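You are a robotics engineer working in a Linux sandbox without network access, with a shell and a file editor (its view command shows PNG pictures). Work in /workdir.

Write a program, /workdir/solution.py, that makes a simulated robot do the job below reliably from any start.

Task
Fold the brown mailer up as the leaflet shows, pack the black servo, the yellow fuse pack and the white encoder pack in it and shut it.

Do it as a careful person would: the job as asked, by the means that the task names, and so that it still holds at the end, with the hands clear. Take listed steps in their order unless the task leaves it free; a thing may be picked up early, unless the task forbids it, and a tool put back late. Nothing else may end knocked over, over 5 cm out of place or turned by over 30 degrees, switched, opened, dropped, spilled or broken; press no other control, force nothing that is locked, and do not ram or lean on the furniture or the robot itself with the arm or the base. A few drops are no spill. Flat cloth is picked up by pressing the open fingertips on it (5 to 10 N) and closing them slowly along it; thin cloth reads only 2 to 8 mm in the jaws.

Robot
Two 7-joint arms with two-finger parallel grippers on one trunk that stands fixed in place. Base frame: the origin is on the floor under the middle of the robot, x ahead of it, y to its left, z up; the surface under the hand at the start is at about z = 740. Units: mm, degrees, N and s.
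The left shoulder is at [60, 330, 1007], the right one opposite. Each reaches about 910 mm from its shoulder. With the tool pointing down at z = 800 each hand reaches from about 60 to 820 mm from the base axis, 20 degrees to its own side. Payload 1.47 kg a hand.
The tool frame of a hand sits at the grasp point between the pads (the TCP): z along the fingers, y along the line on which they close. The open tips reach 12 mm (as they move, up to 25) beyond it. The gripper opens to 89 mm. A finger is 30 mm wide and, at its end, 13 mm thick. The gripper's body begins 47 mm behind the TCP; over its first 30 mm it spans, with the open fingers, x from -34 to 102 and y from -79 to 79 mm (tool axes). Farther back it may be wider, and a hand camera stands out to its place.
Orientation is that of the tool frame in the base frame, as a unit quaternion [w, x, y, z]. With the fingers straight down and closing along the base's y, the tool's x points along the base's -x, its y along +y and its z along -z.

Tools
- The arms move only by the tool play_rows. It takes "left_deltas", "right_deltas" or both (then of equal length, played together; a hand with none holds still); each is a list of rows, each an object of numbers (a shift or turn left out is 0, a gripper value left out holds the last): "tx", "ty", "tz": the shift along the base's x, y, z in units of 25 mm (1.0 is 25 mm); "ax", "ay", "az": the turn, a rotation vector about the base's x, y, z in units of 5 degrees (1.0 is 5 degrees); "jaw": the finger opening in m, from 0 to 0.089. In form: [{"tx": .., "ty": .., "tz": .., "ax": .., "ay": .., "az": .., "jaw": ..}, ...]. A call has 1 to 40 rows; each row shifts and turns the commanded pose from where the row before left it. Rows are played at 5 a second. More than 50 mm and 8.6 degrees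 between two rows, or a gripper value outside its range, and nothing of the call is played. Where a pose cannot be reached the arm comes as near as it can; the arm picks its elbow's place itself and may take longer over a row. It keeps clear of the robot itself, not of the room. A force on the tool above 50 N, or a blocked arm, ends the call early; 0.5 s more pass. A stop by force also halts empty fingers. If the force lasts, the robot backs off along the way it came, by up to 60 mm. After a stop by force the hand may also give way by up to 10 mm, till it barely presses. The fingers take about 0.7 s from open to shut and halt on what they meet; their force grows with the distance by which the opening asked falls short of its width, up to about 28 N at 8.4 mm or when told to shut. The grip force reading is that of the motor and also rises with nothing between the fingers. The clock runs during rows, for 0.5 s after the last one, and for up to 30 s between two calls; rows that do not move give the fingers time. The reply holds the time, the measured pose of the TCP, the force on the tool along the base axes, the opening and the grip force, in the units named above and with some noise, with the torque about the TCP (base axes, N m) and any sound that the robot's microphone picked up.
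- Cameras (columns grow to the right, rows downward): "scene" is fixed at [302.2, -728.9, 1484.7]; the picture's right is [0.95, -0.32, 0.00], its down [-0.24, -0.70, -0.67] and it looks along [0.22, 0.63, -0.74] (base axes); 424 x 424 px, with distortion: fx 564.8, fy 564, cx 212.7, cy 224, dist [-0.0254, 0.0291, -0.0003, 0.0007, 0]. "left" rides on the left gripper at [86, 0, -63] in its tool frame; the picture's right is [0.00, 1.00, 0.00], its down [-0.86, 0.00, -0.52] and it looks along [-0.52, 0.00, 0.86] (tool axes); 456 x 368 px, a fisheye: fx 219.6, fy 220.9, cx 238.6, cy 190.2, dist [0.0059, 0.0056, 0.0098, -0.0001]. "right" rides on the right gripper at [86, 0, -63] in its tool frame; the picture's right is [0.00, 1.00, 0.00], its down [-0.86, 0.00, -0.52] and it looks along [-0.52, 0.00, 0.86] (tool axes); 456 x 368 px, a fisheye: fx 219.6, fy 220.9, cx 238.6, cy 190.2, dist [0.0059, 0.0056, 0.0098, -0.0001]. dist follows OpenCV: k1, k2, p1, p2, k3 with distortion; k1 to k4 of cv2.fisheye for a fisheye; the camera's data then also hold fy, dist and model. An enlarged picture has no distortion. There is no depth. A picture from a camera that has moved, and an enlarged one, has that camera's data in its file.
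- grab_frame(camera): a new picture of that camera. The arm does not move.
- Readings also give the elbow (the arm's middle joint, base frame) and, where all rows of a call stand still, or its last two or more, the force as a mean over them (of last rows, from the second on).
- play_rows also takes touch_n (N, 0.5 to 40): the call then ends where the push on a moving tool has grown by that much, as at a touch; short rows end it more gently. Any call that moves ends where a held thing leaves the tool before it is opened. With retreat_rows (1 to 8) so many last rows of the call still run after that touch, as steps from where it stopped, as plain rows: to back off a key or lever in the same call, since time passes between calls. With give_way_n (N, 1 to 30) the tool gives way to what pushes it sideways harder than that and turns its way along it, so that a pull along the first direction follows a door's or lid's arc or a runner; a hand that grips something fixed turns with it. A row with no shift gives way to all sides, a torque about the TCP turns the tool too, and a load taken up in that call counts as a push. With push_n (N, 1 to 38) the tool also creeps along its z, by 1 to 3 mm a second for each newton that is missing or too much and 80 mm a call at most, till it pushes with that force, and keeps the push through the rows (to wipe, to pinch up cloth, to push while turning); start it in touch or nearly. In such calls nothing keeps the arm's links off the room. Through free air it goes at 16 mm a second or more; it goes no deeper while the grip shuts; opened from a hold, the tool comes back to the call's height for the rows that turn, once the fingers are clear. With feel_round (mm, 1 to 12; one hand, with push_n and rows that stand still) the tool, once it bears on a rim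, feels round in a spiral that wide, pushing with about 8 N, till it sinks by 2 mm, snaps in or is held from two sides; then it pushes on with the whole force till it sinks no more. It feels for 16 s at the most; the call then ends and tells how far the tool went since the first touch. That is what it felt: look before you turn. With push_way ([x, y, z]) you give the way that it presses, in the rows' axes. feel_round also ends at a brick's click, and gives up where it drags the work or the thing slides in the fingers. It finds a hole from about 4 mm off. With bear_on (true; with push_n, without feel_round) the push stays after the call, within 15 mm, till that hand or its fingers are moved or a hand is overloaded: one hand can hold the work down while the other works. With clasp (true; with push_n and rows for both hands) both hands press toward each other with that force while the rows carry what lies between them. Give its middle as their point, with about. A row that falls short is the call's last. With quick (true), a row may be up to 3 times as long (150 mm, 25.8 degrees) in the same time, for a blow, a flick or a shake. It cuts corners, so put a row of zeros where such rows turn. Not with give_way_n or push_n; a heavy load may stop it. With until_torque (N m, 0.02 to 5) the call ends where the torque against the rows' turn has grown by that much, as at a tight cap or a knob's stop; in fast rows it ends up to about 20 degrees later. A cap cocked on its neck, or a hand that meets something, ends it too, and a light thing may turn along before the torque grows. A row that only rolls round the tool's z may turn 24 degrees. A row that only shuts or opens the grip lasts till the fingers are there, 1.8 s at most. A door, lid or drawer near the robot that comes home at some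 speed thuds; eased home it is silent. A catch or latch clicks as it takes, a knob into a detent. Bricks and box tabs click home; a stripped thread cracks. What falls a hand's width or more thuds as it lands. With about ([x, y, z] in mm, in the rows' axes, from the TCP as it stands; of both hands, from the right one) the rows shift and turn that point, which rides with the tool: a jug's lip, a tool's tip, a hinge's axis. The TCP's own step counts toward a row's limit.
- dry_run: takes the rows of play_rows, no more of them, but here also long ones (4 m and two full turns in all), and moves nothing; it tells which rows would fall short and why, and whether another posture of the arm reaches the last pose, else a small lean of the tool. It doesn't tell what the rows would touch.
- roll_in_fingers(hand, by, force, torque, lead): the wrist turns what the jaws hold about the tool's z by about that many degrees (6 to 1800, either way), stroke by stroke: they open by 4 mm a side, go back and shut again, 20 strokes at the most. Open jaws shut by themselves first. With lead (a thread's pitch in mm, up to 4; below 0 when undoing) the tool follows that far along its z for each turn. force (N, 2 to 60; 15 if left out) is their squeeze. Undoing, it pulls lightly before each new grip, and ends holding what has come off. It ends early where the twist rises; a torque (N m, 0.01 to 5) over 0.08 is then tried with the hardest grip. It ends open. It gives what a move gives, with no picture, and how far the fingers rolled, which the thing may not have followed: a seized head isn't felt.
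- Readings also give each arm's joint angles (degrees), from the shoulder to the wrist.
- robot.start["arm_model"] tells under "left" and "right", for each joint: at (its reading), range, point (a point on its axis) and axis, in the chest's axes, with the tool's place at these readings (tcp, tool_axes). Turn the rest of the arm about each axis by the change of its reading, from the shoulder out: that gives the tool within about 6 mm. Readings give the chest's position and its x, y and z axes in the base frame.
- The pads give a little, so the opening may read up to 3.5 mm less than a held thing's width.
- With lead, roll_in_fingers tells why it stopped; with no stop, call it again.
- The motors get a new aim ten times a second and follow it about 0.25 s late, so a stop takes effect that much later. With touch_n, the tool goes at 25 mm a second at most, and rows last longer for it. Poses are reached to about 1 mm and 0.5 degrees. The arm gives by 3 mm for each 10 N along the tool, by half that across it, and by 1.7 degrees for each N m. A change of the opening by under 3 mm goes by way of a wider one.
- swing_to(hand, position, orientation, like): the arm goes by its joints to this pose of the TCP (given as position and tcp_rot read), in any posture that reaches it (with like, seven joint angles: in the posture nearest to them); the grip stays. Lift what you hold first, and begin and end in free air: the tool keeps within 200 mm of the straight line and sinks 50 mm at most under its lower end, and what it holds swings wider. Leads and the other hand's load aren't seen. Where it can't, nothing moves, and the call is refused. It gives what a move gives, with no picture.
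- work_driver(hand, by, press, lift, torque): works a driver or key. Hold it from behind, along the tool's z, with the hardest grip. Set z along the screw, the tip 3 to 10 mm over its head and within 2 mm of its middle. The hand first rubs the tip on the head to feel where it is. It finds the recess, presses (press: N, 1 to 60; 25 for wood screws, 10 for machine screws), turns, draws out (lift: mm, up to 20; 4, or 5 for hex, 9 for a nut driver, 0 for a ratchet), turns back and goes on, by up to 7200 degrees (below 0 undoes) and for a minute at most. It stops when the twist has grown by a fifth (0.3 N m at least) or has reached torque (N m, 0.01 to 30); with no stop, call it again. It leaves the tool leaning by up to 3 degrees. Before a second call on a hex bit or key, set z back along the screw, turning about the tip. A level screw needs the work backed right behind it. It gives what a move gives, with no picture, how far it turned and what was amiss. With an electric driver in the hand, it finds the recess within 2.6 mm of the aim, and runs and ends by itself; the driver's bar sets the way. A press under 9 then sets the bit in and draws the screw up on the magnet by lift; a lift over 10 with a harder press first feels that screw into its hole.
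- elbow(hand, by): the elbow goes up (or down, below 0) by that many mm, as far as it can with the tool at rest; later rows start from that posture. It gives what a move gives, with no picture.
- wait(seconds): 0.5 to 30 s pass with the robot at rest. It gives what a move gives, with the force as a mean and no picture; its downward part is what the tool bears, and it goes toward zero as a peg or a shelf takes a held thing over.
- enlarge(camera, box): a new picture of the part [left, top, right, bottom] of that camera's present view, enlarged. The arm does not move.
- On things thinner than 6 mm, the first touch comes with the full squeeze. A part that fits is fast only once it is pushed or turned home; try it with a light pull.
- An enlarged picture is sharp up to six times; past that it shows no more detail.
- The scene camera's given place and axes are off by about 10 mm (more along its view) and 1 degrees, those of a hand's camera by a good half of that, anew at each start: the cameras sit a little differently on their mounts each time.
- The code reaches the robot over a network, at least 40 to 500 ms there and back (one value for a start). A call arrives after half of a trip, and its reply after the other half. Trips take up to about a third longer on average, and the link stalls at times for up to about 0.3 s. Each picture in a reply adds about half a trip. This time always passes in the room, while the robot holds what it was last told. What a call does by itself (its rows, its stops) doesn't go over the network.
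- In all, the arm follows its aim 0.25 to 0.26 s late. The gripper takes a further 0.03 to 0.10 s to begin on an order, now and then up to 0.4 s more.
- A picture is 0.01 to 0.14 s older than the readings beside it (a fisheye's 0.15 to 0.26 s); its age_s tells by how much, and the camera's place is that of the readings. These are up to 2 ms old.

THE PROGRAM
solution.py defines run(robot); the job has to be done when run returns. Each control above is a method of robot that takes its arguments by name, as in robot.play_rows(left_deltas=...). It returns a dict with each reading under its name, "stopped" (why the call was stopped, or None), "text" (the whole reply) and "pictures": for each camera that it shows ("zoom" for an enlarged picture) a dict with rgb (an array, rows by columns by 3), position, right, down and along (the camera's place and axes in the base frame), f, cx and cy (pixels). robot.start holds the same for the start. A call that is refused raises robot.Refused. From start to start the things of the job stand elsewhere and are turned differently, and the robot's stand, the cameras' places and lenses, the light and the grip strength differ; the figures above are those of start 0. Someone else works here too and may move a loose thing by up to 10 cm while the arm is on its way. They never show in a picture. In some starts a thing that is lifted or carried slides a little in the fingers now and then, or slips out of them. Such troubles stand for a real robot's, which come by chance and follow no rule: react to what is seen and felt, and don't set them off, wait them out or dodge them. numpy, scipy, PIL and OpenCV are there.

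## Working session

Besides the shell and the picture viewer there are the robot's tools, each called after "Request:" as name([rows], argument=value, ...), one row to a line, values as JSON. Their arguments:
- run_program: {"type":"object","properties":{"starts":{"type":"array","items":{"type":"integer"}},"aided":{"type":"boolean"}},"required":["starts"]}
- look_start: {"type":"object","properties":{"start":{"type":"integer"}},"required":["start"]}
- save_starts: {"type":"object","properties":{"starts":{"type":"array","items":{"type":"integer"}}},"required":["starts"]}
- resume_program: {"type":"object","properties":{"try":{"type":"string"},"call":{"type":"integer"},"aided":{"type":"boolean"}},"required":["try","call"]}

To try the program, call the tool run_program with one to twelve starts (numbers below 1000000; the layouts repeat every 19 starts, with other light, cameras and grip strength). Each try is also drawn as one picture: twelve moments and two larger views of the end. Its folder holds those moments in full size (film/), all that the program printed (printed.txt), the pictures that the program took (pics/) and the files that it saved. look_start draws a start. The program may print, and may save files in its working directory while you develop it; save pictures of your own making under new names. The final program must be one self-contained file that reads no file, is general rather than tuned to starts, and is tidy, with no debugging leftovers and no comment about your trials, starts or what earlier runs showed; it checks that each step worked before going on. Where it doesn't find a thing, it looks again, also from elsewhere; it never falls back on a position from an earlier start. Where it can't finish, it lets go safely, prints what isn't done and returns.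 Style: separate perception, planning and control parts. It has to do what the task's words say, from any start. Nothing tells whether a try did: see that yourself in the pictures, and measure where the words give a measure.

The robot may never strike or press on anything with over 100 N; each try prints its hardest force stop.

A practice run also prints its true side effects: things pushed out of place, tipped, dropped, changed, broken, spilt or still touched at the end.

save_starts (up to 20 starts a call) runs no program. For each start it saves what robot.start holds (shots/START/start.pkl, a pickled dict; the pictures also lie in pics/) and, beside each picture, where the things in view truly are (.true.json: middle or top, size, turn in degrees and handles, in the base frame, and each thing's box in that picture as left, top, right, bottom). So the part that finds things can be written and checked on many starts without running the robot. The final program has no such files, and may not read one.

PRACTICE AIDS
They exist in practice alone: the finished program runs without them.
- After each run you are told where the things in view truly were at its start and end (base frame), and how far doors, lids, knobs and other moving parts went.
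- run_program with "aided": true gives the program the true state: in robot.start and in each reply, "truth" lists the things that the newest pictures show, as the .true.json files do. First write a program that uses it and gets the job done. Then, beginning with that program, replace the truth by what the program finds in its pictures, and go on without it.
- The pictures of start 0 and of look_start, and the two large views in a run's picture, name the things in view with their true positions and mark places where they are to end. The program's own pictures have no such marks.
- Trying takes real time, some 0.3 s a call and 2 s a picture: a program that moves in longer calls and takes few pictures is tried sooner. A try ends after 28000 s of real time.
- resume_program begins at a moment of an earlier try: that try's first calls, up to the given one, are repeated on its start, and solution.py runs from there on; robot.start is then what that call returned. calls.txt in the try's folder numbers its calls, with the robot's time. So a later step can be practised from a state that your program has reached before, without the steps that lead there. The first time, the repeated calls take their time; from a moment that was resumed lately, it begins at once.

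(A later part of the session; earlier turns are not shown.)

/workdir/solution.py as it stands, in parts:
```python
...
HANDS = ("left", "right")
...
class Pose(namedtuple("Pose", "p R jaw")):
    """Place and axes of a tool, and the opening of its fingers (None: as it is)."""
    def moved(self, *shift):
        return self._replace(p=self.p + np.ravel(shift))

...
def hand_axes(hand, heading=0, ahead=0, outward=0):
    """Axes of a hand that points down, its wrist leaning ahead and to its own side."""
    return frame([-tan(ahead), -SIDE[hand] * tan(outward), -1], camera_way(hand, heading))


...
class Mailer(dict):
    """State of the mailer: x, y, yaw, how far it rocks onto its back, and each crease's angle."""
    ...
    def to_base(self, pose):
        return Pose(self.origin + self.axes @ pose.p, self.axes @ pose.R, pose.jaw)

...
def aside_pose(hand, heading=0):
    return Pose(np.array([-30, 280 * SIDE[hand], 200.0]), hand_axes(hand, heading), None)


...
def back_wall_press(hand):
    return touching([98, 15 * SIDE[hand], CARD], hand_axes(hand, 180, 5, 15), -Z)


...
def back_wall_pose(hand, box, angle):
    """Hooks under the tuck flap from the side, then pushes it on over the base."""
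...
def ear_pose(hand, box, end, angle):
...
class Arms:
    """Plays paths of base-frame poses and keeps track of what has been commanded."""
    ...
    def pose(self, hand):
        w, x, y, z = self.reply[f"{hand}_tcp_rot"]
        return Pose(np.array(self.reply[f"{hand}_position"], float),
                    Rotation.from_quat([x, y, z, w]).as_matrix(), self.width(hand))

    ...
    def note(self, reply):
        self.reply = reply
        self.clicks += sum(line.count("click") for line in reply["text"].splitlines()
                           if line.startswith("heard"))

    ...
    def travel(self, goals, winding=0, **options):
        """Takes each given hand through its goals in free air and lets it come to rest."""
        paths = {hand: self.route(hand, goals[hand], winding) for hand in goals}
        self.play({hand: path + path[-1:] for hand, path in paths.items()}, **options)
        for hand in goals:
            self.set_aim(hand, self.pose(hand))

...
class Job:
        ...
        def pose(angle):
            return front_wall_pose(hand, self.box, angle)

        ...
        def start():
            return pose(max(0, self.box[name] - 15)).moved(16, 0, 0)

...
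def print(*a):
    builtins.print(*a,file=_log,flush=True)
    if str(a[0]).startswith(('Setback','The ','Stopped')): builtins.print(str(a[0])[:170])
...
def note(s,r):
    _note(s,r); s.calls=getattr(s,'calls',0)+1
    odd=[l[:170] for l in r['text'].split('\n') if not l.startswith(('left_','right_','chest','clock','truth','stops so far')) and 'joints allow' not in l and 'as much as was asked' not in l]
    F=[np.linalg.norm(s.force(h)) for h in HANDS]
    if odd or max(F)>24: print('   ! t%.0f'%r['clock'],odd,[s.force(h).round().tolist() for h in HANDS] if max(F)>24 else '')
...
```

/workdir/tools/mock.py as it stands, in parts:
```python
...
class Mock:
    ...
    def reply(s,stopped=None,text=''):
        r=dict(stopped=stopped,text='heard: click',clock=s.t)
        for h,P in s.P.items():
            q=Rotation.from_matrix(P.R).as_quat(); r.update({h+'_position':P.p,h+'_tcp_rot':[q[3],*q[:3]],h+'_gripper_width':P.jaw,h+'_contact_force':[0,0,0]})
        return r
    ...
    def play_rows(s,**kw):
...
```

```bash
cd /workdir && for k in 1 3 7 18 5 11 16; do echo == $k; grep -E '^(start|  v)' runs/050_start$k/log.txt | cut -c1-60 | head -14; done; cat tools/chk.py
```

```text
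== 1
start (542.6,-57.8,30.0) 
  v3 t15 (542.5,-57.8,30.1) 
  v4 t30 (489.6,7.7,17.5) 
  v5 t43 (471.6,42.6,10.8) 
  v6 t54 (475.8,42.0,9.0) 
  v7 t64 (476.8,41.6,8.6) 
  v8 t76 (478.6,41.1,8.4) 
  v9 t88 (477.7,41.1,8.2) 
  v10 t107 (477.5,41.3,8.2) 
  v11 t109 (477.5,41.3,8.2) 
  v12 t112 (477.3,41.4,8.2) 
  v13 t123 (477.5,41.3,8.2) 
  v14 t134 (477.3,41.4,8.2) 
  v15 t145 (477.3,41.4,8.1) 
== 3
start (463.8,-23.0,-30.7) 
  v6 t41 (463.8,-23.0,-30.6) 
  v7 t54 (374.8,-44.4,-16.2) 
  v8 t66 (374.6,-43.4,-16.2) 
  v9 t78 (374.4,-43.3,-16.1) 
  v10 t90 (374.2,-43.0,-16.2) 
  v11 t102 (374.4,-43.1,-16.0) 
  v12 t114 (373.4,-42.8,-16.0) 
  v13 t135 (373.5,-42.7,-15.9) 
  v14 t137 (373.5,-42.6,-15.9) 
  v15 t140 (373.4,-42.6,-15.9) 
  v16 t153 (374.1,-42.8,-15.9) 
  v17 t166 (374.8,-43.0,-15.7) 
  v18 t178 (374.8,-43.0,-15.7) 
== 7
start (554.2,-49.0,-11.9) 
  v6 t44 (554.1,-49.0,-11.8) 
  v7 t58 (536.0,-29.1,-9.6) 
  v8 t70 (528.0,-20.6,-7.6) 
  v9 t81 (526.6,-20.3,-7.5) 
  v10 t95 (526.1,-20.6,-7.6) 
  v11 t107 (525.8,-20.7,-7.5) 
  v12 t121 (524.9,-21.0,-7.3) 
  v13 t142 (525.1,-20.8,-7.3) 
  v14 t146 (525.0,-20.8,-7.3) 
  v15 t158 (524.3,-20.8,-7.3) 
  v16 t170 (524.2,-20.8,-7.2) 
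  v17 t183 (525.0,-21.2,-7.2) 
  v18 t195 (525.4,-21.1,-7.0) 
== 18
start (527.0,-148.9,-36.9) 
  v12 t103 (527.0,-148.8,-36.9) 
  v13 t120 (456.4,-45.2,-25.0) 
  v14 t123 (456.4,-45.2,-25.0) 
  v15 t138 (430.1,-15.2,-17.8) 
  v16 t153 (426.8,-21.5,-16.2) 
  v17 t167 (426.7,-21.6,-16.1) 
  v18 t182 (426.4,-21.8,-16.1) 
  v19 t196 (426.0,-21.3,-16.0) 
  v20 t220 (425.8,-21.2,-15.8) 
  v21 t223 (425.7,-21.2,-15.8) 
  v22 t227 (425.5,-21.1,-16.0) 
  v23 t241 (424.3,-20.5,-15.9) 
  v24 t255 (423.7,-20.5,-15.8) 
== 5
start (486.0,-106.5,12.6) 
  v9 t55 (486.0,-106.5,12.6) 
  v10 t69 (449.7,-55.4,6.2) 
  v11 t80 (424.6,-13.5,0.3) 
  v12 t84 (424.9,-13.7,0.3) 
  v13 t118 (424.7,-14.1,0.7) fw=1 Row=1 Low=1 bw=28 r=29
  v14 t144 (425.7,-13.2,0.7) fw=1 Row=1 Low=1 bw=33 r=33
  v15 t147 (425.3,-13.2,0.8) fw=1 Row=1 Low=1 bw=33 r=34
  v16 t179 (427.5,-12.6,0.5) fw=85 Rfe=-10 Lfe=-10 bw=31
  v17 t189 (427.5,-12.6,0.5) fw=85 Rfe=-10 Lfe=-10 bw=31
  v18 t200 (468.5,-17.6,0.2) fw=88 Rfe=-10 Lfe=-10 bw=31
  v19 t229 (468.2,-17.8,0.1) fw=85 Rfe=-10 Lfe=-10 bw=71 lid
  v20 t237 (468.3,-17.7,0.1) fw=85 Rfe=-10 Lfe=-10 bw=71 lid
  v21 t243 (468.1,-18.0,0.0) fw=88 Rfe=-10 Lfe=-10 bw=69 lid
== 11
start (411.9,-31.3,-7.4) 
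  v9 t66 (411.8,-31.3,-7.4) 
  v10 t78 (322.5,-86.6,-2.1) 
  v11 t82 (322.6,-86.7,-2.1) 
  v12 t109 (322.0,-87.2,-1.7) Row=1 Low=1 bw=30 r=30 fw=1
  v13 t111 (321.7,-87.2,-1.8) Row=1 Low=1 bw=30 r=30 fw=1
  v14 t143 (323.0,-86.7,-2.1) Rfe=-11 Lfe=-11 bw=28 r=28 fw=
  v15 t154 (322.9,-86.7,-2.1) Rfe=-11 Lfe=-11 bw=28 r=28 fw=
  v16 t168 (408.5,-1.2,-0.1) Rfe=-11 Lfe=-11 bw=28 fw=88
  v17 t200 (407.4,-1.0,-0.6) Rfe=-11 Lfe=-11 Lbe=-1 bw=71 fw
  v18 t208 (407.3,-0.9,-0.6) Rfe=-11 Lfe=-11 Lbe=-1 bw=71 fw
  v19 t218 (470.9,-0.1,0.0) Rfe=-11 Lfe=-11 Lbe=-1 bw=66 fw=
  v20 t253 (471.6,0.1,0.2) Rwt=1 Rbe=92 Rfe=92 Lfe=-11 Lbe=-
  v21 t261 (471.6,0.1,0.2) Rwt=1 Rbe=92 Rfe=93 Lfe=-11 Lbe=-
== 16
start (470.0,-1.7,17.4) 
  v9 t60 (470.0,-1.7,17.4) 
  v10 t74 (368.5,-59.9,4.8) 
  v11 t85 (377.4,-46.8,2.4) 
  v12 t91 (377.8,-47.0,2.5) 
  v13 t117 (378.6,-46.3,2.4) Low=1 Row=1 fw=1 r=30 bw=30
  v14 t120 (378.4,-46.3,2.4) Low=1 Row=1 fw=1 r=30 bw=30
  v15 t154 (381.2,-45.1,2.1) Rfe=-11 Lfe=-11 fw=86 bw=27
  v16 t166 (381.2,-45.0,2.1) Rfe=-11 Lfe=-11 fw=86 bw=27
  v17 t180 (440.7,-11.4,0.8) Rfe=-11 Lfe=-11 fw=81 r=26 bw=2
  v18 t182 (440.7,-11.4,0.8) Rfe=-11 Lfe=-11 fw=81 r=26 bw=2
  v19 t214 (443.1,-9.9,-1.5) Rfe=-11 Lfe=-11 Riw=1 Lbe=-1 fw
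  v20 t222 (443.0,-9.9,-1.5) Rfe=-11 Lfe=-11 Rwt=1 Riw=1 Lbe
  v21 t233 (471.7,-21.0,-0.1) Rfe=-11 Lfe=-11 Rwt=1 Riw=1 Lb
"""offline clearance and reach checks"""
import sys; sys.path.insert(0,'/workdir/tools')
exec(open('/workdir/tools/lib0.py').read()); exec(open('/workdir/tools/lib1.py').read())
import cv2
from scipy.optimize import least_squares
def mir(P,su=1,sv=1): return [(u*su,v*sv) for u,v in P]
EAR=[(117,85),(115.3,112),(101,137),(62.5,137),(59.3,134),(59.3,85)]
WING=[(122,77),(124,88),(131,99),(142,111),(156,122),(169,130.5),(204,130.5),(222.5,77)]
def rc(u0,u1,v0,v1): return [(u0,v0),(u1,v0),(u1,v1),(u0,v1)]
POLY={None:rc(-56,56,-88,88),'fw':rc(-119,-56,-85,85),'bw':rc(56,119,-85,85),'lid':rc(119,229,-77,77),'tuck':[(229,-72),(266,-72),(280,-66),(286,-52),(286,52),(280,66),(266,72),(229,72)]}
for S,s in (('L',1),('R',-1)):
    POLY.update({S+'fe':mir(EAR,-1,s),S+'be':mir(EAR,1,s),S+'lidg':mir(WING,1,s),S+'ow':mir(rc(-58,58,88,151.5),1,s),S+'wt':mir(rc(-55,55,151.5,158.5),1,s),
      S+'iw':mir([(-54,158.5),(54,158.5),(51,219),(41,219),(41,222.5),(19,222.5),(19,219),(-19,219),(-19,222.5),(-41,222.5),(-41,219),(-51,219)],1,s)})
def samp(P):
    P=np.array(P,float); o=[]
    for a,b in zip(P,np.roll(P,-1,0)):
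        n=int(np.linalg.norm(b-a)/2)+1; o+=list(a+(b-a)*np.arange(n)[:,None]/n)
    lo,hi=P.min(0),P.max(0)
    o+=[(u,v) for u in np.arange(lo[0]+2,hi[0],4) for v in np.arange(lo[1]+2,hi[1],4) if cv2.pointPolygonTest(P.astype(np.float32),(u,v),False)>0]
    o=np.array(o); return np.c_[o,np.full(len(o),1.4)]
PTS={k:samp(p) for k,p in POLY.items()}
def parts(w):
    t=tipz(w); B={}
    for n,s in (('+',1),('-',-1)):
        B['pad'+n]=([-15,s*w/2,t-38],[15,s*(w/2+6.5),t]); B['back'+n]=([-8,s*(w/2+6.5),t-48],[8,s*(w/2+13),t-9])
        B['link'+n]=([-12,s*(w/2+2),t-68],[12,s*(w/2+30),t-50]); B['horn'+n]=([-6,s*50,-88],[6,s*86,-44])
    B['body']=([-20,-50,-78],[28,50,-48]); B['body2']=([-37,-45,-152],[37,45,-78]); B['box']=([-56,-17,-118],[-33,17,-82])
    B['cam']=([72,-15,-98],[102,15,-60]); B['stalk']=([36,-8,-125],[80,8,-95]); B['wrist']=([-42,-42,-290],[42,42,-152])
    return {k:(np.minimum(*v),np.maximum(*v)) for k,v in B.items()}
def sd(P,lo,hi):
    q=np.maximum(lo-P,P-hi); return np.linalg.norm(np.maximum(q,0),axis=1)+np.minimum(q.max(1),0)
def hpts(p,R,w,d=8):
    o={}
    for k,(lo,hi) in parts(w).items():
        g=np.stack(np.meshgrid(*[np.linspace(a,b,int((b-a)/d)+2) for a,b in zip(lo,hi)]),-1).reshape(-1,3)
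        g=g[(np.isclose(g,lo)|np.isclose(g,hi)).any(1)]; o[k]=g@R.T+p
    return o
def clear(p,R,w,A,other=None,T=None):
    """p,R in box frame (z=0 table)"""
    o={}; PB=parts(w)
    for n,P in PTS.items():
        Q,t=fk(n,A); W=P@Q.T+t
        if T is not None: W=W@T[0].T+T[1]
        L=(W-p)@R
        for k,(lo,hi) in PB.items(): o[(k,n or 'base')]=sd(L,lo,hi).min()-1.4
    for k,g in hpts(p,R,w,200).items(): o[(k,'table')]=g[:,2].min()
    if other is not None:
        for k2,g in hpts(*other).items():
            L=(g-p)@R
            for k,(lo,hi) in PB.items(): o[(k,'O.'+k2)]=sd(L,lo,hi).min()
    return o
def report(tag,o,th=8,tho=30):
    s=sorted((d,k) for k,d in o.items() if d<(tho if k[1].startswith('O.') else th))
    print(tag,' '.join('%s/%s:%.0f'%(k[0],k[1],d) for d,k in s[:8]))
AM=pickle.load(open('/workdir/shots/9/start.pkl','rb'))['arm_model']
def armfk(h,q):
    m=AM[h]; R=np.eye(3); t=np.zeros(3); pts=[]
    for i in range(7):
        p=np.array(m['point'][i]); pts.append(R@p+t); Q=rot(m['axis'][i],q[i]-m['at'][i]); t=t+R@(p-Q@p); R=R@Q
    return R@np.array(m['tcp'])+t+[0,0,1007],R@np.array(m['tool_axes']).T,np.array(pts)+[0,0,1007]
def ik(h,p,R,q0=None):
    m=AM[h]; lo,hi=np.array(m['range']).T; q0=np.array(m['at']) if q0 is None else q0; home=np.array(m['at'])
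    def f(q):
        a,Q,pts=armfk(h,q); return np.r_[a-p,Rot.from_matrix(Q@R.T).as_rotvec(degrees=True)*3,0.01*(q-home)[:6],0.03*max(0,1050-pts[3][2])]
    r=least_squares(f,np.clip(q0,lo+1,hi-1),bounds=(lo,hi),max_nfev=60); return np.linalg.norm(r.fun[:6]),r.x
def reach(h,p,R):
    best=None
    for q7 in (-150,-50,50,150):
        q0=np.array(AM[h]['at']); q0[6]=q7; e,q=ik(h,p,R,q0)
        if best is None or e<best[0]-0.2: best=(e,q)
    return best
class FB(Box):
    def __init__(s,**A): s.o=np.zeros(3); s.R=np.eye(3); s.A=A
def natural(h,p,R,sw=15):
    """q4,q6,q7 for an elbow-up posture swung out by sw"""
    m=AM[h]; s=1 if h=='left' else -1; S=np.array([60,330*s,1007.]); q=np.array(m['at'],float)
    def f(q):
        a,Q,pts=armfk(h,q); d=unit(pts[4]-S); up=unit(Z-d*d[2]); out=np.cross(up,d)*s; e=pts[3]-S
        return np.r_[a-p,Rot.from_matrix(Q@R.T).as_rotvec(degrees=True)*3,np.degrees(np.arctan2(e@out,e@up))-sw,0.02*q[4]]
    best=None
    for q7 in (-120,0,120):
        q0=q.copy(); q0[6]=q7; r=least_squares(f,q0,max_nfev=40); x=(r.x+180)%360-180; x[3]=r.x[3]
        c=r.cost+1e-3*abs(x[4])
        if best is None or c<best[0]: best=(c,x,np.linalg.norm(r.fun[:6]))
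        if best[2]<0.5 and abs(best[1][4])<90: break
    return best[1],best[2]
def cam(deg,s=1):
    """camera heading: 0 toward robot, + toward the box's middle"""
    return np.array([-np.cos(np.radians(deg)),-s*np.sin(np.radians(deg)),0])
```

```bash
cd /workdir && python3 -c "
import pickle,numpy as np
for i in (2,16):
  s=pickle.load(open(f'shots/{i}/start.pkl','rb'))
  print({k:v for k,v in s.items() if k.endswith(('angles','elbow','position'))})
m=s['arm_model']
for h in m:
  if isinstance(m[h],dict):
    print(h); 
    for k,v in m[h].items(): print('  ',k,v)
print(s.keys())
"
cat > /tmp/x1.py <<'EOF'

def run(robot):
    A=Arms(robot)
    def show(tag):
        print(tag,*[ (A.pose(h).p.round().tolist(),round(A.heading[h]),np.round(A.reply[h+'_joint angles']).astype(int).tolist(),np.round(A.reply[h+'_elbow']).astype(int).tolist()) for h in HANDS[::-1]][:1])
    show('start')
    box=Mailer(x=470,y=-20,yaw=0,**{'back wall':66,'front wall':88})
    def go(tag,*P):
        try: A.travel({'right':[box.to_base(p).moved(0,0,60) for p in P]})
        except Setback as e: print(e,[l for l in A.reply['text'].split('\n') if 'reach' in l],A.reply['stopped'])
        show(tag)
    A.travel({'left':[Pose(np.array([400,330,1000.]),hand_axes('left',40),89)]})
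    for k in range(2):
        go('aside0',aside_pose('right',20)); go('aside180',aside_pose('right',180)); go('press',back_wall_press('right').moved(-100,0,50)); go('aside180',aside_pose('right',180))
        go('aside270',aside_pose('right',270)); go('bw20',back_wall_pose('right',box,20).moved(0,0,60)); go('bw136',back_wall_pose('right',box,136).moved(0,0,60)); go('aside270',aside_pose('right',270)); go('aside90',aside_pose('right',90))
        go('ear0',ear_pose('right',box,'back',0));go('ear90',ear_pose('right',box,'back',90));go('ear165',ear_pose('right',box,'back',165));go('fear0',ear_pose('right',box,'front',0));go('fear165',ear_pose('right',box,'front',165))
    go('aside90',aside_pose('right',90))
    for by in (-60,-60,200):
        A.note(robot.elbow(hand='right',by=by)); show('elbow %d'%by); print([l for l in A.reply['text'].split('\n') if not l.startswith(('left_','right_','chest','clock'))])
    go('aside0',aside_pose('right',20))
    A.note(robot.play_rows(right_deltas=[dict(az=1.6)]*10+[dict(az=-1.6)]*10,left_deltas=[dict(tz=0.1)]*20)); print(A.reply['text'],A.reply['stopped'])
EOF
cat src/*.py /tmp/x1.py > solution.py
```

```text
{'left_position': [482.8, 394.3, 983.9], 'left_joint angles': [-25.4, -8.9, 15.9, 123.4, 2.7, 65.2, 169.2], 'left_elbow': [69.8, 318.4, 1303.2], 'right_position': [444.5, -128.1, 992.4], 'right_joint angles': [41.7, -7.8, -13.3, 121.0, -2.0, 66.6, -150.7], 'right_elbow': [77.0, -331.6, 1305.2], 'chest position': [0.1, 0.1, 1007.2]}
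{'left_position': [414.4, 206.1, 1040.1], 'left_joint angles': [38.1, -21.0, -15.9, 125.0, -5.8, 75.4, -155.3], 'left_elbow': [25.1, 377.7, 1300.6], 'right_position': [424.1, -185.4, 1043.7], 'right_joint angles': [82.9, -28.8, -49.3, 120.7, -21.9, 79.8, -138.5], 'right_elbow': [85.3, -444.7, 1281.7], 'chest position': [-0.1, 0.1, 1007.0]}
left
   at [38.13, -21.04, -15.94, 125.0, -5.85, 75.37, -155.33]
   range [[-175.0, 175.0], [-116.0, 118.0], [-175.0, 175.0], [-3.0, 181.0], [-175.0, 175.0], [-95.0, 178.0], [-175.0, 175.0]]
   point [[60.0, 330.0, 0.0], [60.0, 330.0, 0.0], [-22.8, 395.0, 273.5], [23.2, 377.2, 291.6], [345.3, 237.9, 279.7], [345.3, 237.9, 279.7], [414.4, 206.1, 182.7]]
   axis [[0.0, 0.0, -1.0], [0.6175, 0.7866, 0.0], [0.2825, -0.2217, -0.9333], [0.3921, 0.9146, -0.0986], [-0.8792, 0.4041, 0.2525], [0.4176, 0.9086, 0.0], [0.0, 0.0, 1.0]]
   slides [False, False, False, False, False, False, False]
   tcp [414.4, 206.1, 32.9]
   tool_axes [[-1.0, 0.0003, 0.0], [0.0003, 1.0, 0.0], [0.0, 0.0, -1.0]]
right
   at [82.89, -28.83, -49.27, 120.72, -21.86, 79.77, -138.49]
   range [[-175.0, 175.0], [-116.0, 118.0], [-175.0, 175.0], [-3.0, 181.0], [-175.0, 175.0], [-95.0, 178.0], [-175.0, 175.0]]
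   point [[60.0, -330.0, 0.0], [60.0, -330.0, 0.0], [42.5, -470.2, 256.7], [85.7, -445.4, 273.2], [367.0, -235.4, 283.4], [367.0, -235.4, 283.4], [424.1, -185.1, 186.5]]
   axis [[0.0, 0.0, 1.0], [-0.9923, 0.1238, 0.0], [-0.0597, -0.4786, 0.876], [-0.5653, 0.7395, 0.3654], [0.7378, 0.6514, -0.1769], [-0.662, 0.7495, -0.0012], [0.0013, -0.0004, -1.0]]
   slides [False, False, False, False, False, False, False]
   tcp [424.3, -185.2, 36.7]
   tool_axes [[-1.0, 0.0009, -0.0013], [0.0009, 1.0, -0.0004], [0.0013, -0.0004, -1.0]]
dict_keys(['stopped', 'text', 'clock', 'left_position', 'left_tcp_rot', 'left_contact_force', 'left_wrist_torque', 'left_gripper_width', 'left_grasp_force', 'left_joint angles', 'left_elbow', 'right_position', 'right_tcp_rot', 'right_contact_force', 'right_wrist_torque', 'right_gripper_width', 'right_grasp_force', 'right_joint angles', 'right_elbow', 'chest position', 'chest axes', 'pictures', 'arm_model'])
```

Request:
run_program(starts=[16])

```text
start 16: the program ran to its end; ended at 94 s after 35 calls; force stops 0; side effects: none; picture: runs/051_start16/film.png
truly, at the start (base frame, mm): brown mailer middle [470.0, -2.0, 741.0], turned -73.0 degrees; black servo middle [423.0, 255.0, 750.0], turned -151.0 degrees; brown mailer inside top [474.0, -1.0, 743.0], turned -73.0 degrees; yellow fuse pack middle [505.0, 242.0, 748.0], turned 174.0 degrees; white encoder pack middle [513.0, -372.0, 749.0], turned 179.0 degrees; brown mailer left inner wall middle [413.0, 179.0, 741.0], turned to 0.0 degrees (shut 90.0, open 0.0); brown mailer left wall top middle [424.0, 146.0, 741.0], turned to 0.0 degrees (shut 90.0, open 0.0); brown mailer right front ear middle [420.0, -133.0, 741.0], turned to -0.0 degrees (shut 90.0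, open 0.0); brown mailer left outer wall middle [434.0, 113.0, 741.0], turned to -0.0 degrees (shut 90.0, open 0.0); brown mailer right wall top middle [516.0, -150.0, 741.0], turned to 0.0 degrees (shut 90.0, open 0.0); brown mailer right inner wall middle [527.0, -182.0, 741.0], turned to 0.0 degrees (shut 90.0, open 0.0); brown mailer right outer wall middle [506.0, -116.0, 741.0], turned to -0.0 degrees (shut 90.0, open 0.0); brown mailer left back ear middle [520.0, 129.0, 741.0], turned to 0.0 degrees (shut 90.0, open 0.0); brown mailer left front ear middle [354.0, 77.0, 741.0], turned to -0.0 degrees (shut 90.0, open 0.0); brown mailer front wall middle [386.0, -28.0, 741.0], turned to 0.0 degrees (shut 90.0, open 0.0); brown mailer right back ear middle [586.0, -81.0, 741.0], turned to 0.0 degrees (shut 90.0, open 0.0)
truly, at the end (base frame, mm): brown mailer middle [470.0, -2.0, 741.0], turned -73.0 degrees; black servo middle [423.0, 255.0, 750.0], turned -151.0 degrees; brown mailer inside top [474.0, -1.0, 743.0], turned -73.0 degrees; yellow fuse pack middle [505.0, 242.0, 748.0], turned 174.0 degrees; white encoder pack middle [513.0, -372.0, 749.0], turned 179.0 degrees; brown mailer right inner wall middle [527.0, -182.0, 741.0], turned to 0.0 degrees (shut 90.0, open 0.0); brown mailer right front ear middle [420.0, -133.0, 741.0], turned to -0.0 degrees (shut 90.0, open 0.0); brown mailer right wall top middle [516.0, -150.0, 741.0], turned to 0.0 degrees (shut 90.0, open 0.0); brown mailer right outer wall middle [506.0, -116.0, 741.0], turned to -0.0 degrees (shut 90.0, open 0.0); brown mailer left inner wall middle [413.0, 179.0, 741.0], turned to 0.0 degrees (shut 90.0, open 0.0); brown mailer left wall top middle [424.0, 146.0, 741.0], turned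 to 0.0 degrees (shut 90.0, open 0.0); brown mailer right back ear middle [586.0, -81.0, 741.0], turned to 0.0 degrees (shut 90.0, open 0.0); brown mailer front wall middle [386.0, -28.0, 741.0], turned to 0.0 degrees (shut 90.0, open 0.0); brown mailer left outer wall middle [434.0, 113.0, 741.0], turned to -0.0 degrees (shut 90.0, open 0.0); brown mailer left back ear middle [520.0, 129.0, 741.0], turned to 0.0 degrees (shut 90.0, open 0.0); brown mailer left front ear middle [354.0, 77.0, 741.0], turned to -0.0 degrees (shut 90.0, open 0.0)
truly, parts that move: brown mailer left inner wall turns from 90 (shut) to 0 (open) degrees: 0 at the start, 0 to 0 on the way, 0 at the end; brown mailer left wall top turns from 90 (shut) to 0 (open) degrees: 0 at the start, 0 to 0 on the way, 0 at the end; brown mailer right front ear turns from 90 (shut) to 0 (open) degrees: -0 at the start, -0 to -0 on the way, -0 at the end; brown mailer left outer wall turns from 90 (shut) to 0 (open) degrees: -0 at the start, -0 to -0 on the way, -0 at the end; brown mailer right wall top turns from 90 (shut) to 0 (open) degrees: 0 at the start, 0 to 0 on the way, 0 at the end; brown mailer right inner wall turns from 90 (shut) to 0 (open) degrees: 0 at the start, 0 to 0 on the way, 0 at the end; brown mailer right outer wall turns from 90 (shut) to 0 (open) degrees: -0 at the start, -0 to -0 on the way, -0 at the end; brown mailer left back ear turns from 90 (shut) to 0 (open) degrees: 0 at the start, 0 to 0 on the way, 0 at the end
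0])
aside180 ([440.0, -300.0, 999.0], 180, [-37, -23, 36, 130, 14, 70, -8], [20, -262, 1292])
press ([458.0, -36.0, 879.0], 179, [-23, 16, 56, 124, 4, 44, 29], [174, -331, 1283])
aside180 ([440.0, -301.0, 1001.0], 180, [-39, -24, 38, 129, 15, 71, -9], [18, -254, 1291])
aside270 ([440.0, -299.0, 999.0], 270, [-57, -32, 52, 129, 25, 74, 72], [26, -200, 1274])
bw20 ([717.0, -96.0, 913.0], 270, [-26, 59, 56, 73, -2, 56, 99], [319, -407, 1133])
bw136 ([393.0, -78.0, 1024.0], 270, [-101, 42, 128, 145, 10, 40, 112], [69, -508, 1246])
aside270 ([440.0, -301.0, 1001.0], 270, [-120, 29, 133, 129, -22, 72, 114], [40, -446, 1281])
aside90 ([439.0, -300.0, 998.0], 90, [-87, 61, 120, 126, -50, 94, -42], [118, -570, 1171])
ear0 ([539.0, -172.0, 836.0], 83, [-76, 85, 84, 134, -88, 44, -40], [182, -603, 1029])
ear90 ([494.0, -130.0, 856.0], 50, [-72, 74, 90, 143, -101, 47, -51], [196, -584, 1090])
ear165 ([503.0, -69.0, 846.0], 37, [-52, 68, 89, 132, -92, 57, -59], [268, -513, 1117])
fear0 ([399.0, -145.0, 848.0], 88, [-77, 70, 99, 152, -81, 60, -14], [170, -582, 1114])
fear165 ([440.0, -76.0, 850.0], 34, [-54, 75, 95, 130, -71, 69, -71], [270, -525, 1087])
aside90 ([440.0, -301.0, 1000.0], 90, [-87, 61, 120, 126, -50, 94, -42], [117, -570, 1174])
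elbow -60 ([440.0, -301.0, 1000.0], 90, [-78, 73, 122, 124, -57, 105, -35], [157, -590, 1121])
[]
elbow -60 ([440.0, -300.0, 1000.0], 90, [-70, 85, 126, 123, -64, 116, -30], [198, -586, 1061])
[]
elbow 200 ([439.0, -301.0, 1000.0], 90, [-108, 37, 125, 128, -30, 77, -59], [56, -486, 1260])
[]
aside0 ([440.0, -298.0, 1000.0], 20, [-94, 51, 120, 127, -42, 86, -118], [89, -541, 1211])
clock: 94.3
left_position: [400.1, 329.7, 1050.1]
left_tcp_rot: [0.002, -0.342, 0.94, 0.0]
left_contact_force: [0.0, 0.8, -0.7]
left_wrist_torque: [-0.05, 0.0, 0.0]
left_gripper_width: 88.7
left_grasp_force: 0.0
left_joint angles: [24.0, -29.1, -18.7, 129.0, -9.3, 78.8, -130.7]
left_elbow: [-21.5, 384.4, 1287.9]
right_position: [439.2, -298.4, 999.4]
right_tcp_rot: [0.002, 0.176, 0.984, -0.003]
right_contact_force: [-0.2, 0.4, -0.4]
right_wrist_torque: [-0.03, 0.02, 0.05]
right_gripper_width: 0.0
right_grasp_force: 19.0
right_joint angles: [-71.3, 82.6, 125.1, 123.2, -63.0, 114.2, -99.6]
right_elbow: [193.6, -588.3, 1076.4]
left joints allow a turn about the tool's z of: [110.0, -360.0]
right joints allow a turn about the tool's z of: [320.0, -80.0]
chest position: [-0.1, 0.1, 1007.0]
chest axes: [[1.0, 0.0, 0.0], [0.0, 1.0, 0.0], [0.0, 0.0, 1.0]] None
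```

```bash
cd /workdir && head -22 runs/051_start16/printed.txt | cut -c1-200; python3 -c "
import pickle,numpy as np
for i in range(19):
  s=pickle.load(open(f'shots/{i}/start.pkl','rb'))
  print(i,[(np.round(s[h+'_position']).astype(int).tolist(),np.round(s[h+'_joint angles']).astype(int).tolist()) for h in ('left','right')])
"
```

```text
start ([424.0, -185.0, 1044.0], 0, [83, -29, -49, 121, -22, 80, -138], [85, -445, 1282])
aside0 ([439.0, -300.0, 998.0], 20, [70, -35, -54, 129, -28, 76, -131], [53, -474, 1267])
aside180 ([442.0, -300.0, 1002.0], 180, [37, -20, -29, 129, -10, 70, 14], [29, -387, 1299])
press ([458.0, -35.0, 879.0], 179, [48, 10, -18, 123, 25, 47, 14], [134, -267, 1287])
aside180 ([439.0, -300.0, 1001.0], 180, [37, -21, -29, 130, -11, 70, 14], [26, -392, 1296])
aside270 ([441.0, -300.0, 1000.0], 270, [23, -19, -16, 130, -5, 68, 99], [22, -363, 1300])
bw20 ([716.0, -98.0, 911.0], 270, [14, 46, -11, 70, 57, 71, 73], [303, -279, 1174])
bw136 ([393.0, -77.0, 1027.0], 270, [24, -24, -5, 141, 50, 57, 83], [-2, -363, 1296])
aside270 ([440.0, -300.0, 999.0], 270, [8, -18, -3, 130, -1, 68, 95], [19, -341, 1303])
aside90 ([440.0, -299.0, 999.0], 90, [34, -20, -26, 130, -9, 69, -77], [25, -382, 1297])
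ear0 ([540.0, -171.0, 836.0], 83, [47, 13, -36, 134, 84, 35, -155], [157, -271, 1282])
ear90 ([492.0, -132.0, 855.0], 50, [-58, 14, 86, 150, 38, -6, -146], [144, -364, 1288])
ear165 ([504.0, -67.0, 846.0], 36, [3, 10, 26, 139, -6, 9, -110], [154, -303, 1289])
fear0 ([398.0, -144.0, 849.0], 88, [-1, -14, 31, 157, 40, 22, -96], [35, -302, 1301])
fear165 ([442.0, -76.0, 849.0], 34, [0, 5, 30, 136, 19, 34, -132], [134, -302, 1297])
aside0 ([438.0, -300.0, 999.0], 20, [-10, -19, 13, 130, 5, 68, -159], [15, -312, 1300])
aside180 ([440.0, -300.0, 999.0], 180, [-37, -23, 36, 130, 14, 70, -8], [20, -262, 1292])
press ([458.0, -36.0, 879.0], 179, [-23, 16, 56, 124, 4, 44, 29], [174, -331, 1283])
aside180 ([440.0, -301.0, 1001.0], 180, [-39, -24, 38, 129, 15, 71, -9], [18, -254, 1291])
aside270 ([440.0, -299.0, 999.0], 270, [-57, -32, 52, 129, 25, 74, 72], [26, -200, 1274])
bw20 ([717.0, -96.0, 913.0], 270, [-26, 59, 56, 73, -2, 56, 99], [319, -407, 1133])
bw136 ([393.0, -78.0, 1024.0], 270, [-101, 42, 128, 145, 10, 40, 112], [69, -508, 1246])
0 [([441, 141, 993], [67, -12, -38, 123, -8, 67, -147]), ([474, -245, 975], [77, -19, -59, 125, -18, 66, -154])]
1 [([404, 225, 1064], [37, -24, -16, 124, -7, 80, -157]), ([437, -152, 1021], [83, -20, -51, 120, -16, 74, -141])]
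2 [([483, 394, 984], [-25, -9, 16, 123, 3, 65, 169]), ([444, -128, 992], [42, -8, -13, 121, -2, 67, -151])]
3 [([447, 121, 990], [40, -7, -12, 120, -2, 66, -150]), ([406, -222, 1035], [78, -37, -46, 127, -26, 82, -138])]
4 [([428, 175, 1057], [39, -16, -14, 118, -4, 77, -154]), ([438, -148, 1039], [83, -19, -50, 117, -15, 76, -142])]
5 [([380, 95, 1062], [43, -16, -6, 118, -2, 78, -142]), ([425, -256, 1017], [88, -47, -56, 126, -37, 86, -134])]
6 [([433, 164, 1029], [40, -14, -14, 121, -4, 73, -153]), ([421, -192, 1042], [82, -30, -49, 122, -23, 80, -138])]
7 [([455, 222, 1024], [75, -23, -51, 121, -18, 75, -149]), ([560, -299, 1012], [111, -37, -87, 102, -37, 82, -150])]
8 [([397, 547, 1068], [-56, -16, 20, 116, 6, 80, 142]), ([394, -243, 1070], [76, -40, -43, 123, -26, 89, -139])]
9 [([445, 126, 990], [40, -7, -12, 121, -2, 66, -151]), ([425, -184, 1024], [82, -28, -50, 124, -21, 76, -139])]
10 [([412, 210, 1080], [37, -21, -15, 119, -6, 82, -156]), ([482, -185, 974], [27, -5, -8, 121, -1, 64, -160])]
11 [([505, 205, 975], [-73, 24, 98, 116, -26, 69, -144]), ([441, -142, 1056], [74, -15, -42, 114, -10, 78, -145])]
12 [([448, 116, 1019], [32, -7, -3, 116, 0, 71, -151]), ([452, -293, 1039], [65, -27, -49, 121, -21, 79, -156])]
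13 [([393, 245, 1055], [81, -45, -46, 126, -31, 89, -134]), ([452, -100, 1020], [30, -4, 0, 113, 0, 71, -150])]
14 [([456, 82, 1023], [28, -2, 4, 110, 0, 72, -148]), ([428, -331, 1051], [61, -35, -47, 123, -25, 84, -156])]
15 [([446, 122, 1015], [41, -8, -12, 117, -2, 70, -150]), ([441, -262, 1018], [90, -46, -59, 124, -38, 86, -136])]
16 [([414, 206, 1040], [38, -21, -16, 125, -6, 75, -155]), ([424, -185, 1044], [83, -29, -49, 121, -22, 80, -138])]
17 [([427, 178, 1039], [39, -16, -15, 121, -4, 74, -154]), ([429, -175, 1050], [84, -26, -50, 118, -20, 80, -139])]
18 [([379, 100, 1081], [43, -17, -6, 115, -2, 81, -142]), ([478, -328, 1038], [68, -24, -57, 117, -21, 78, -162])]
```

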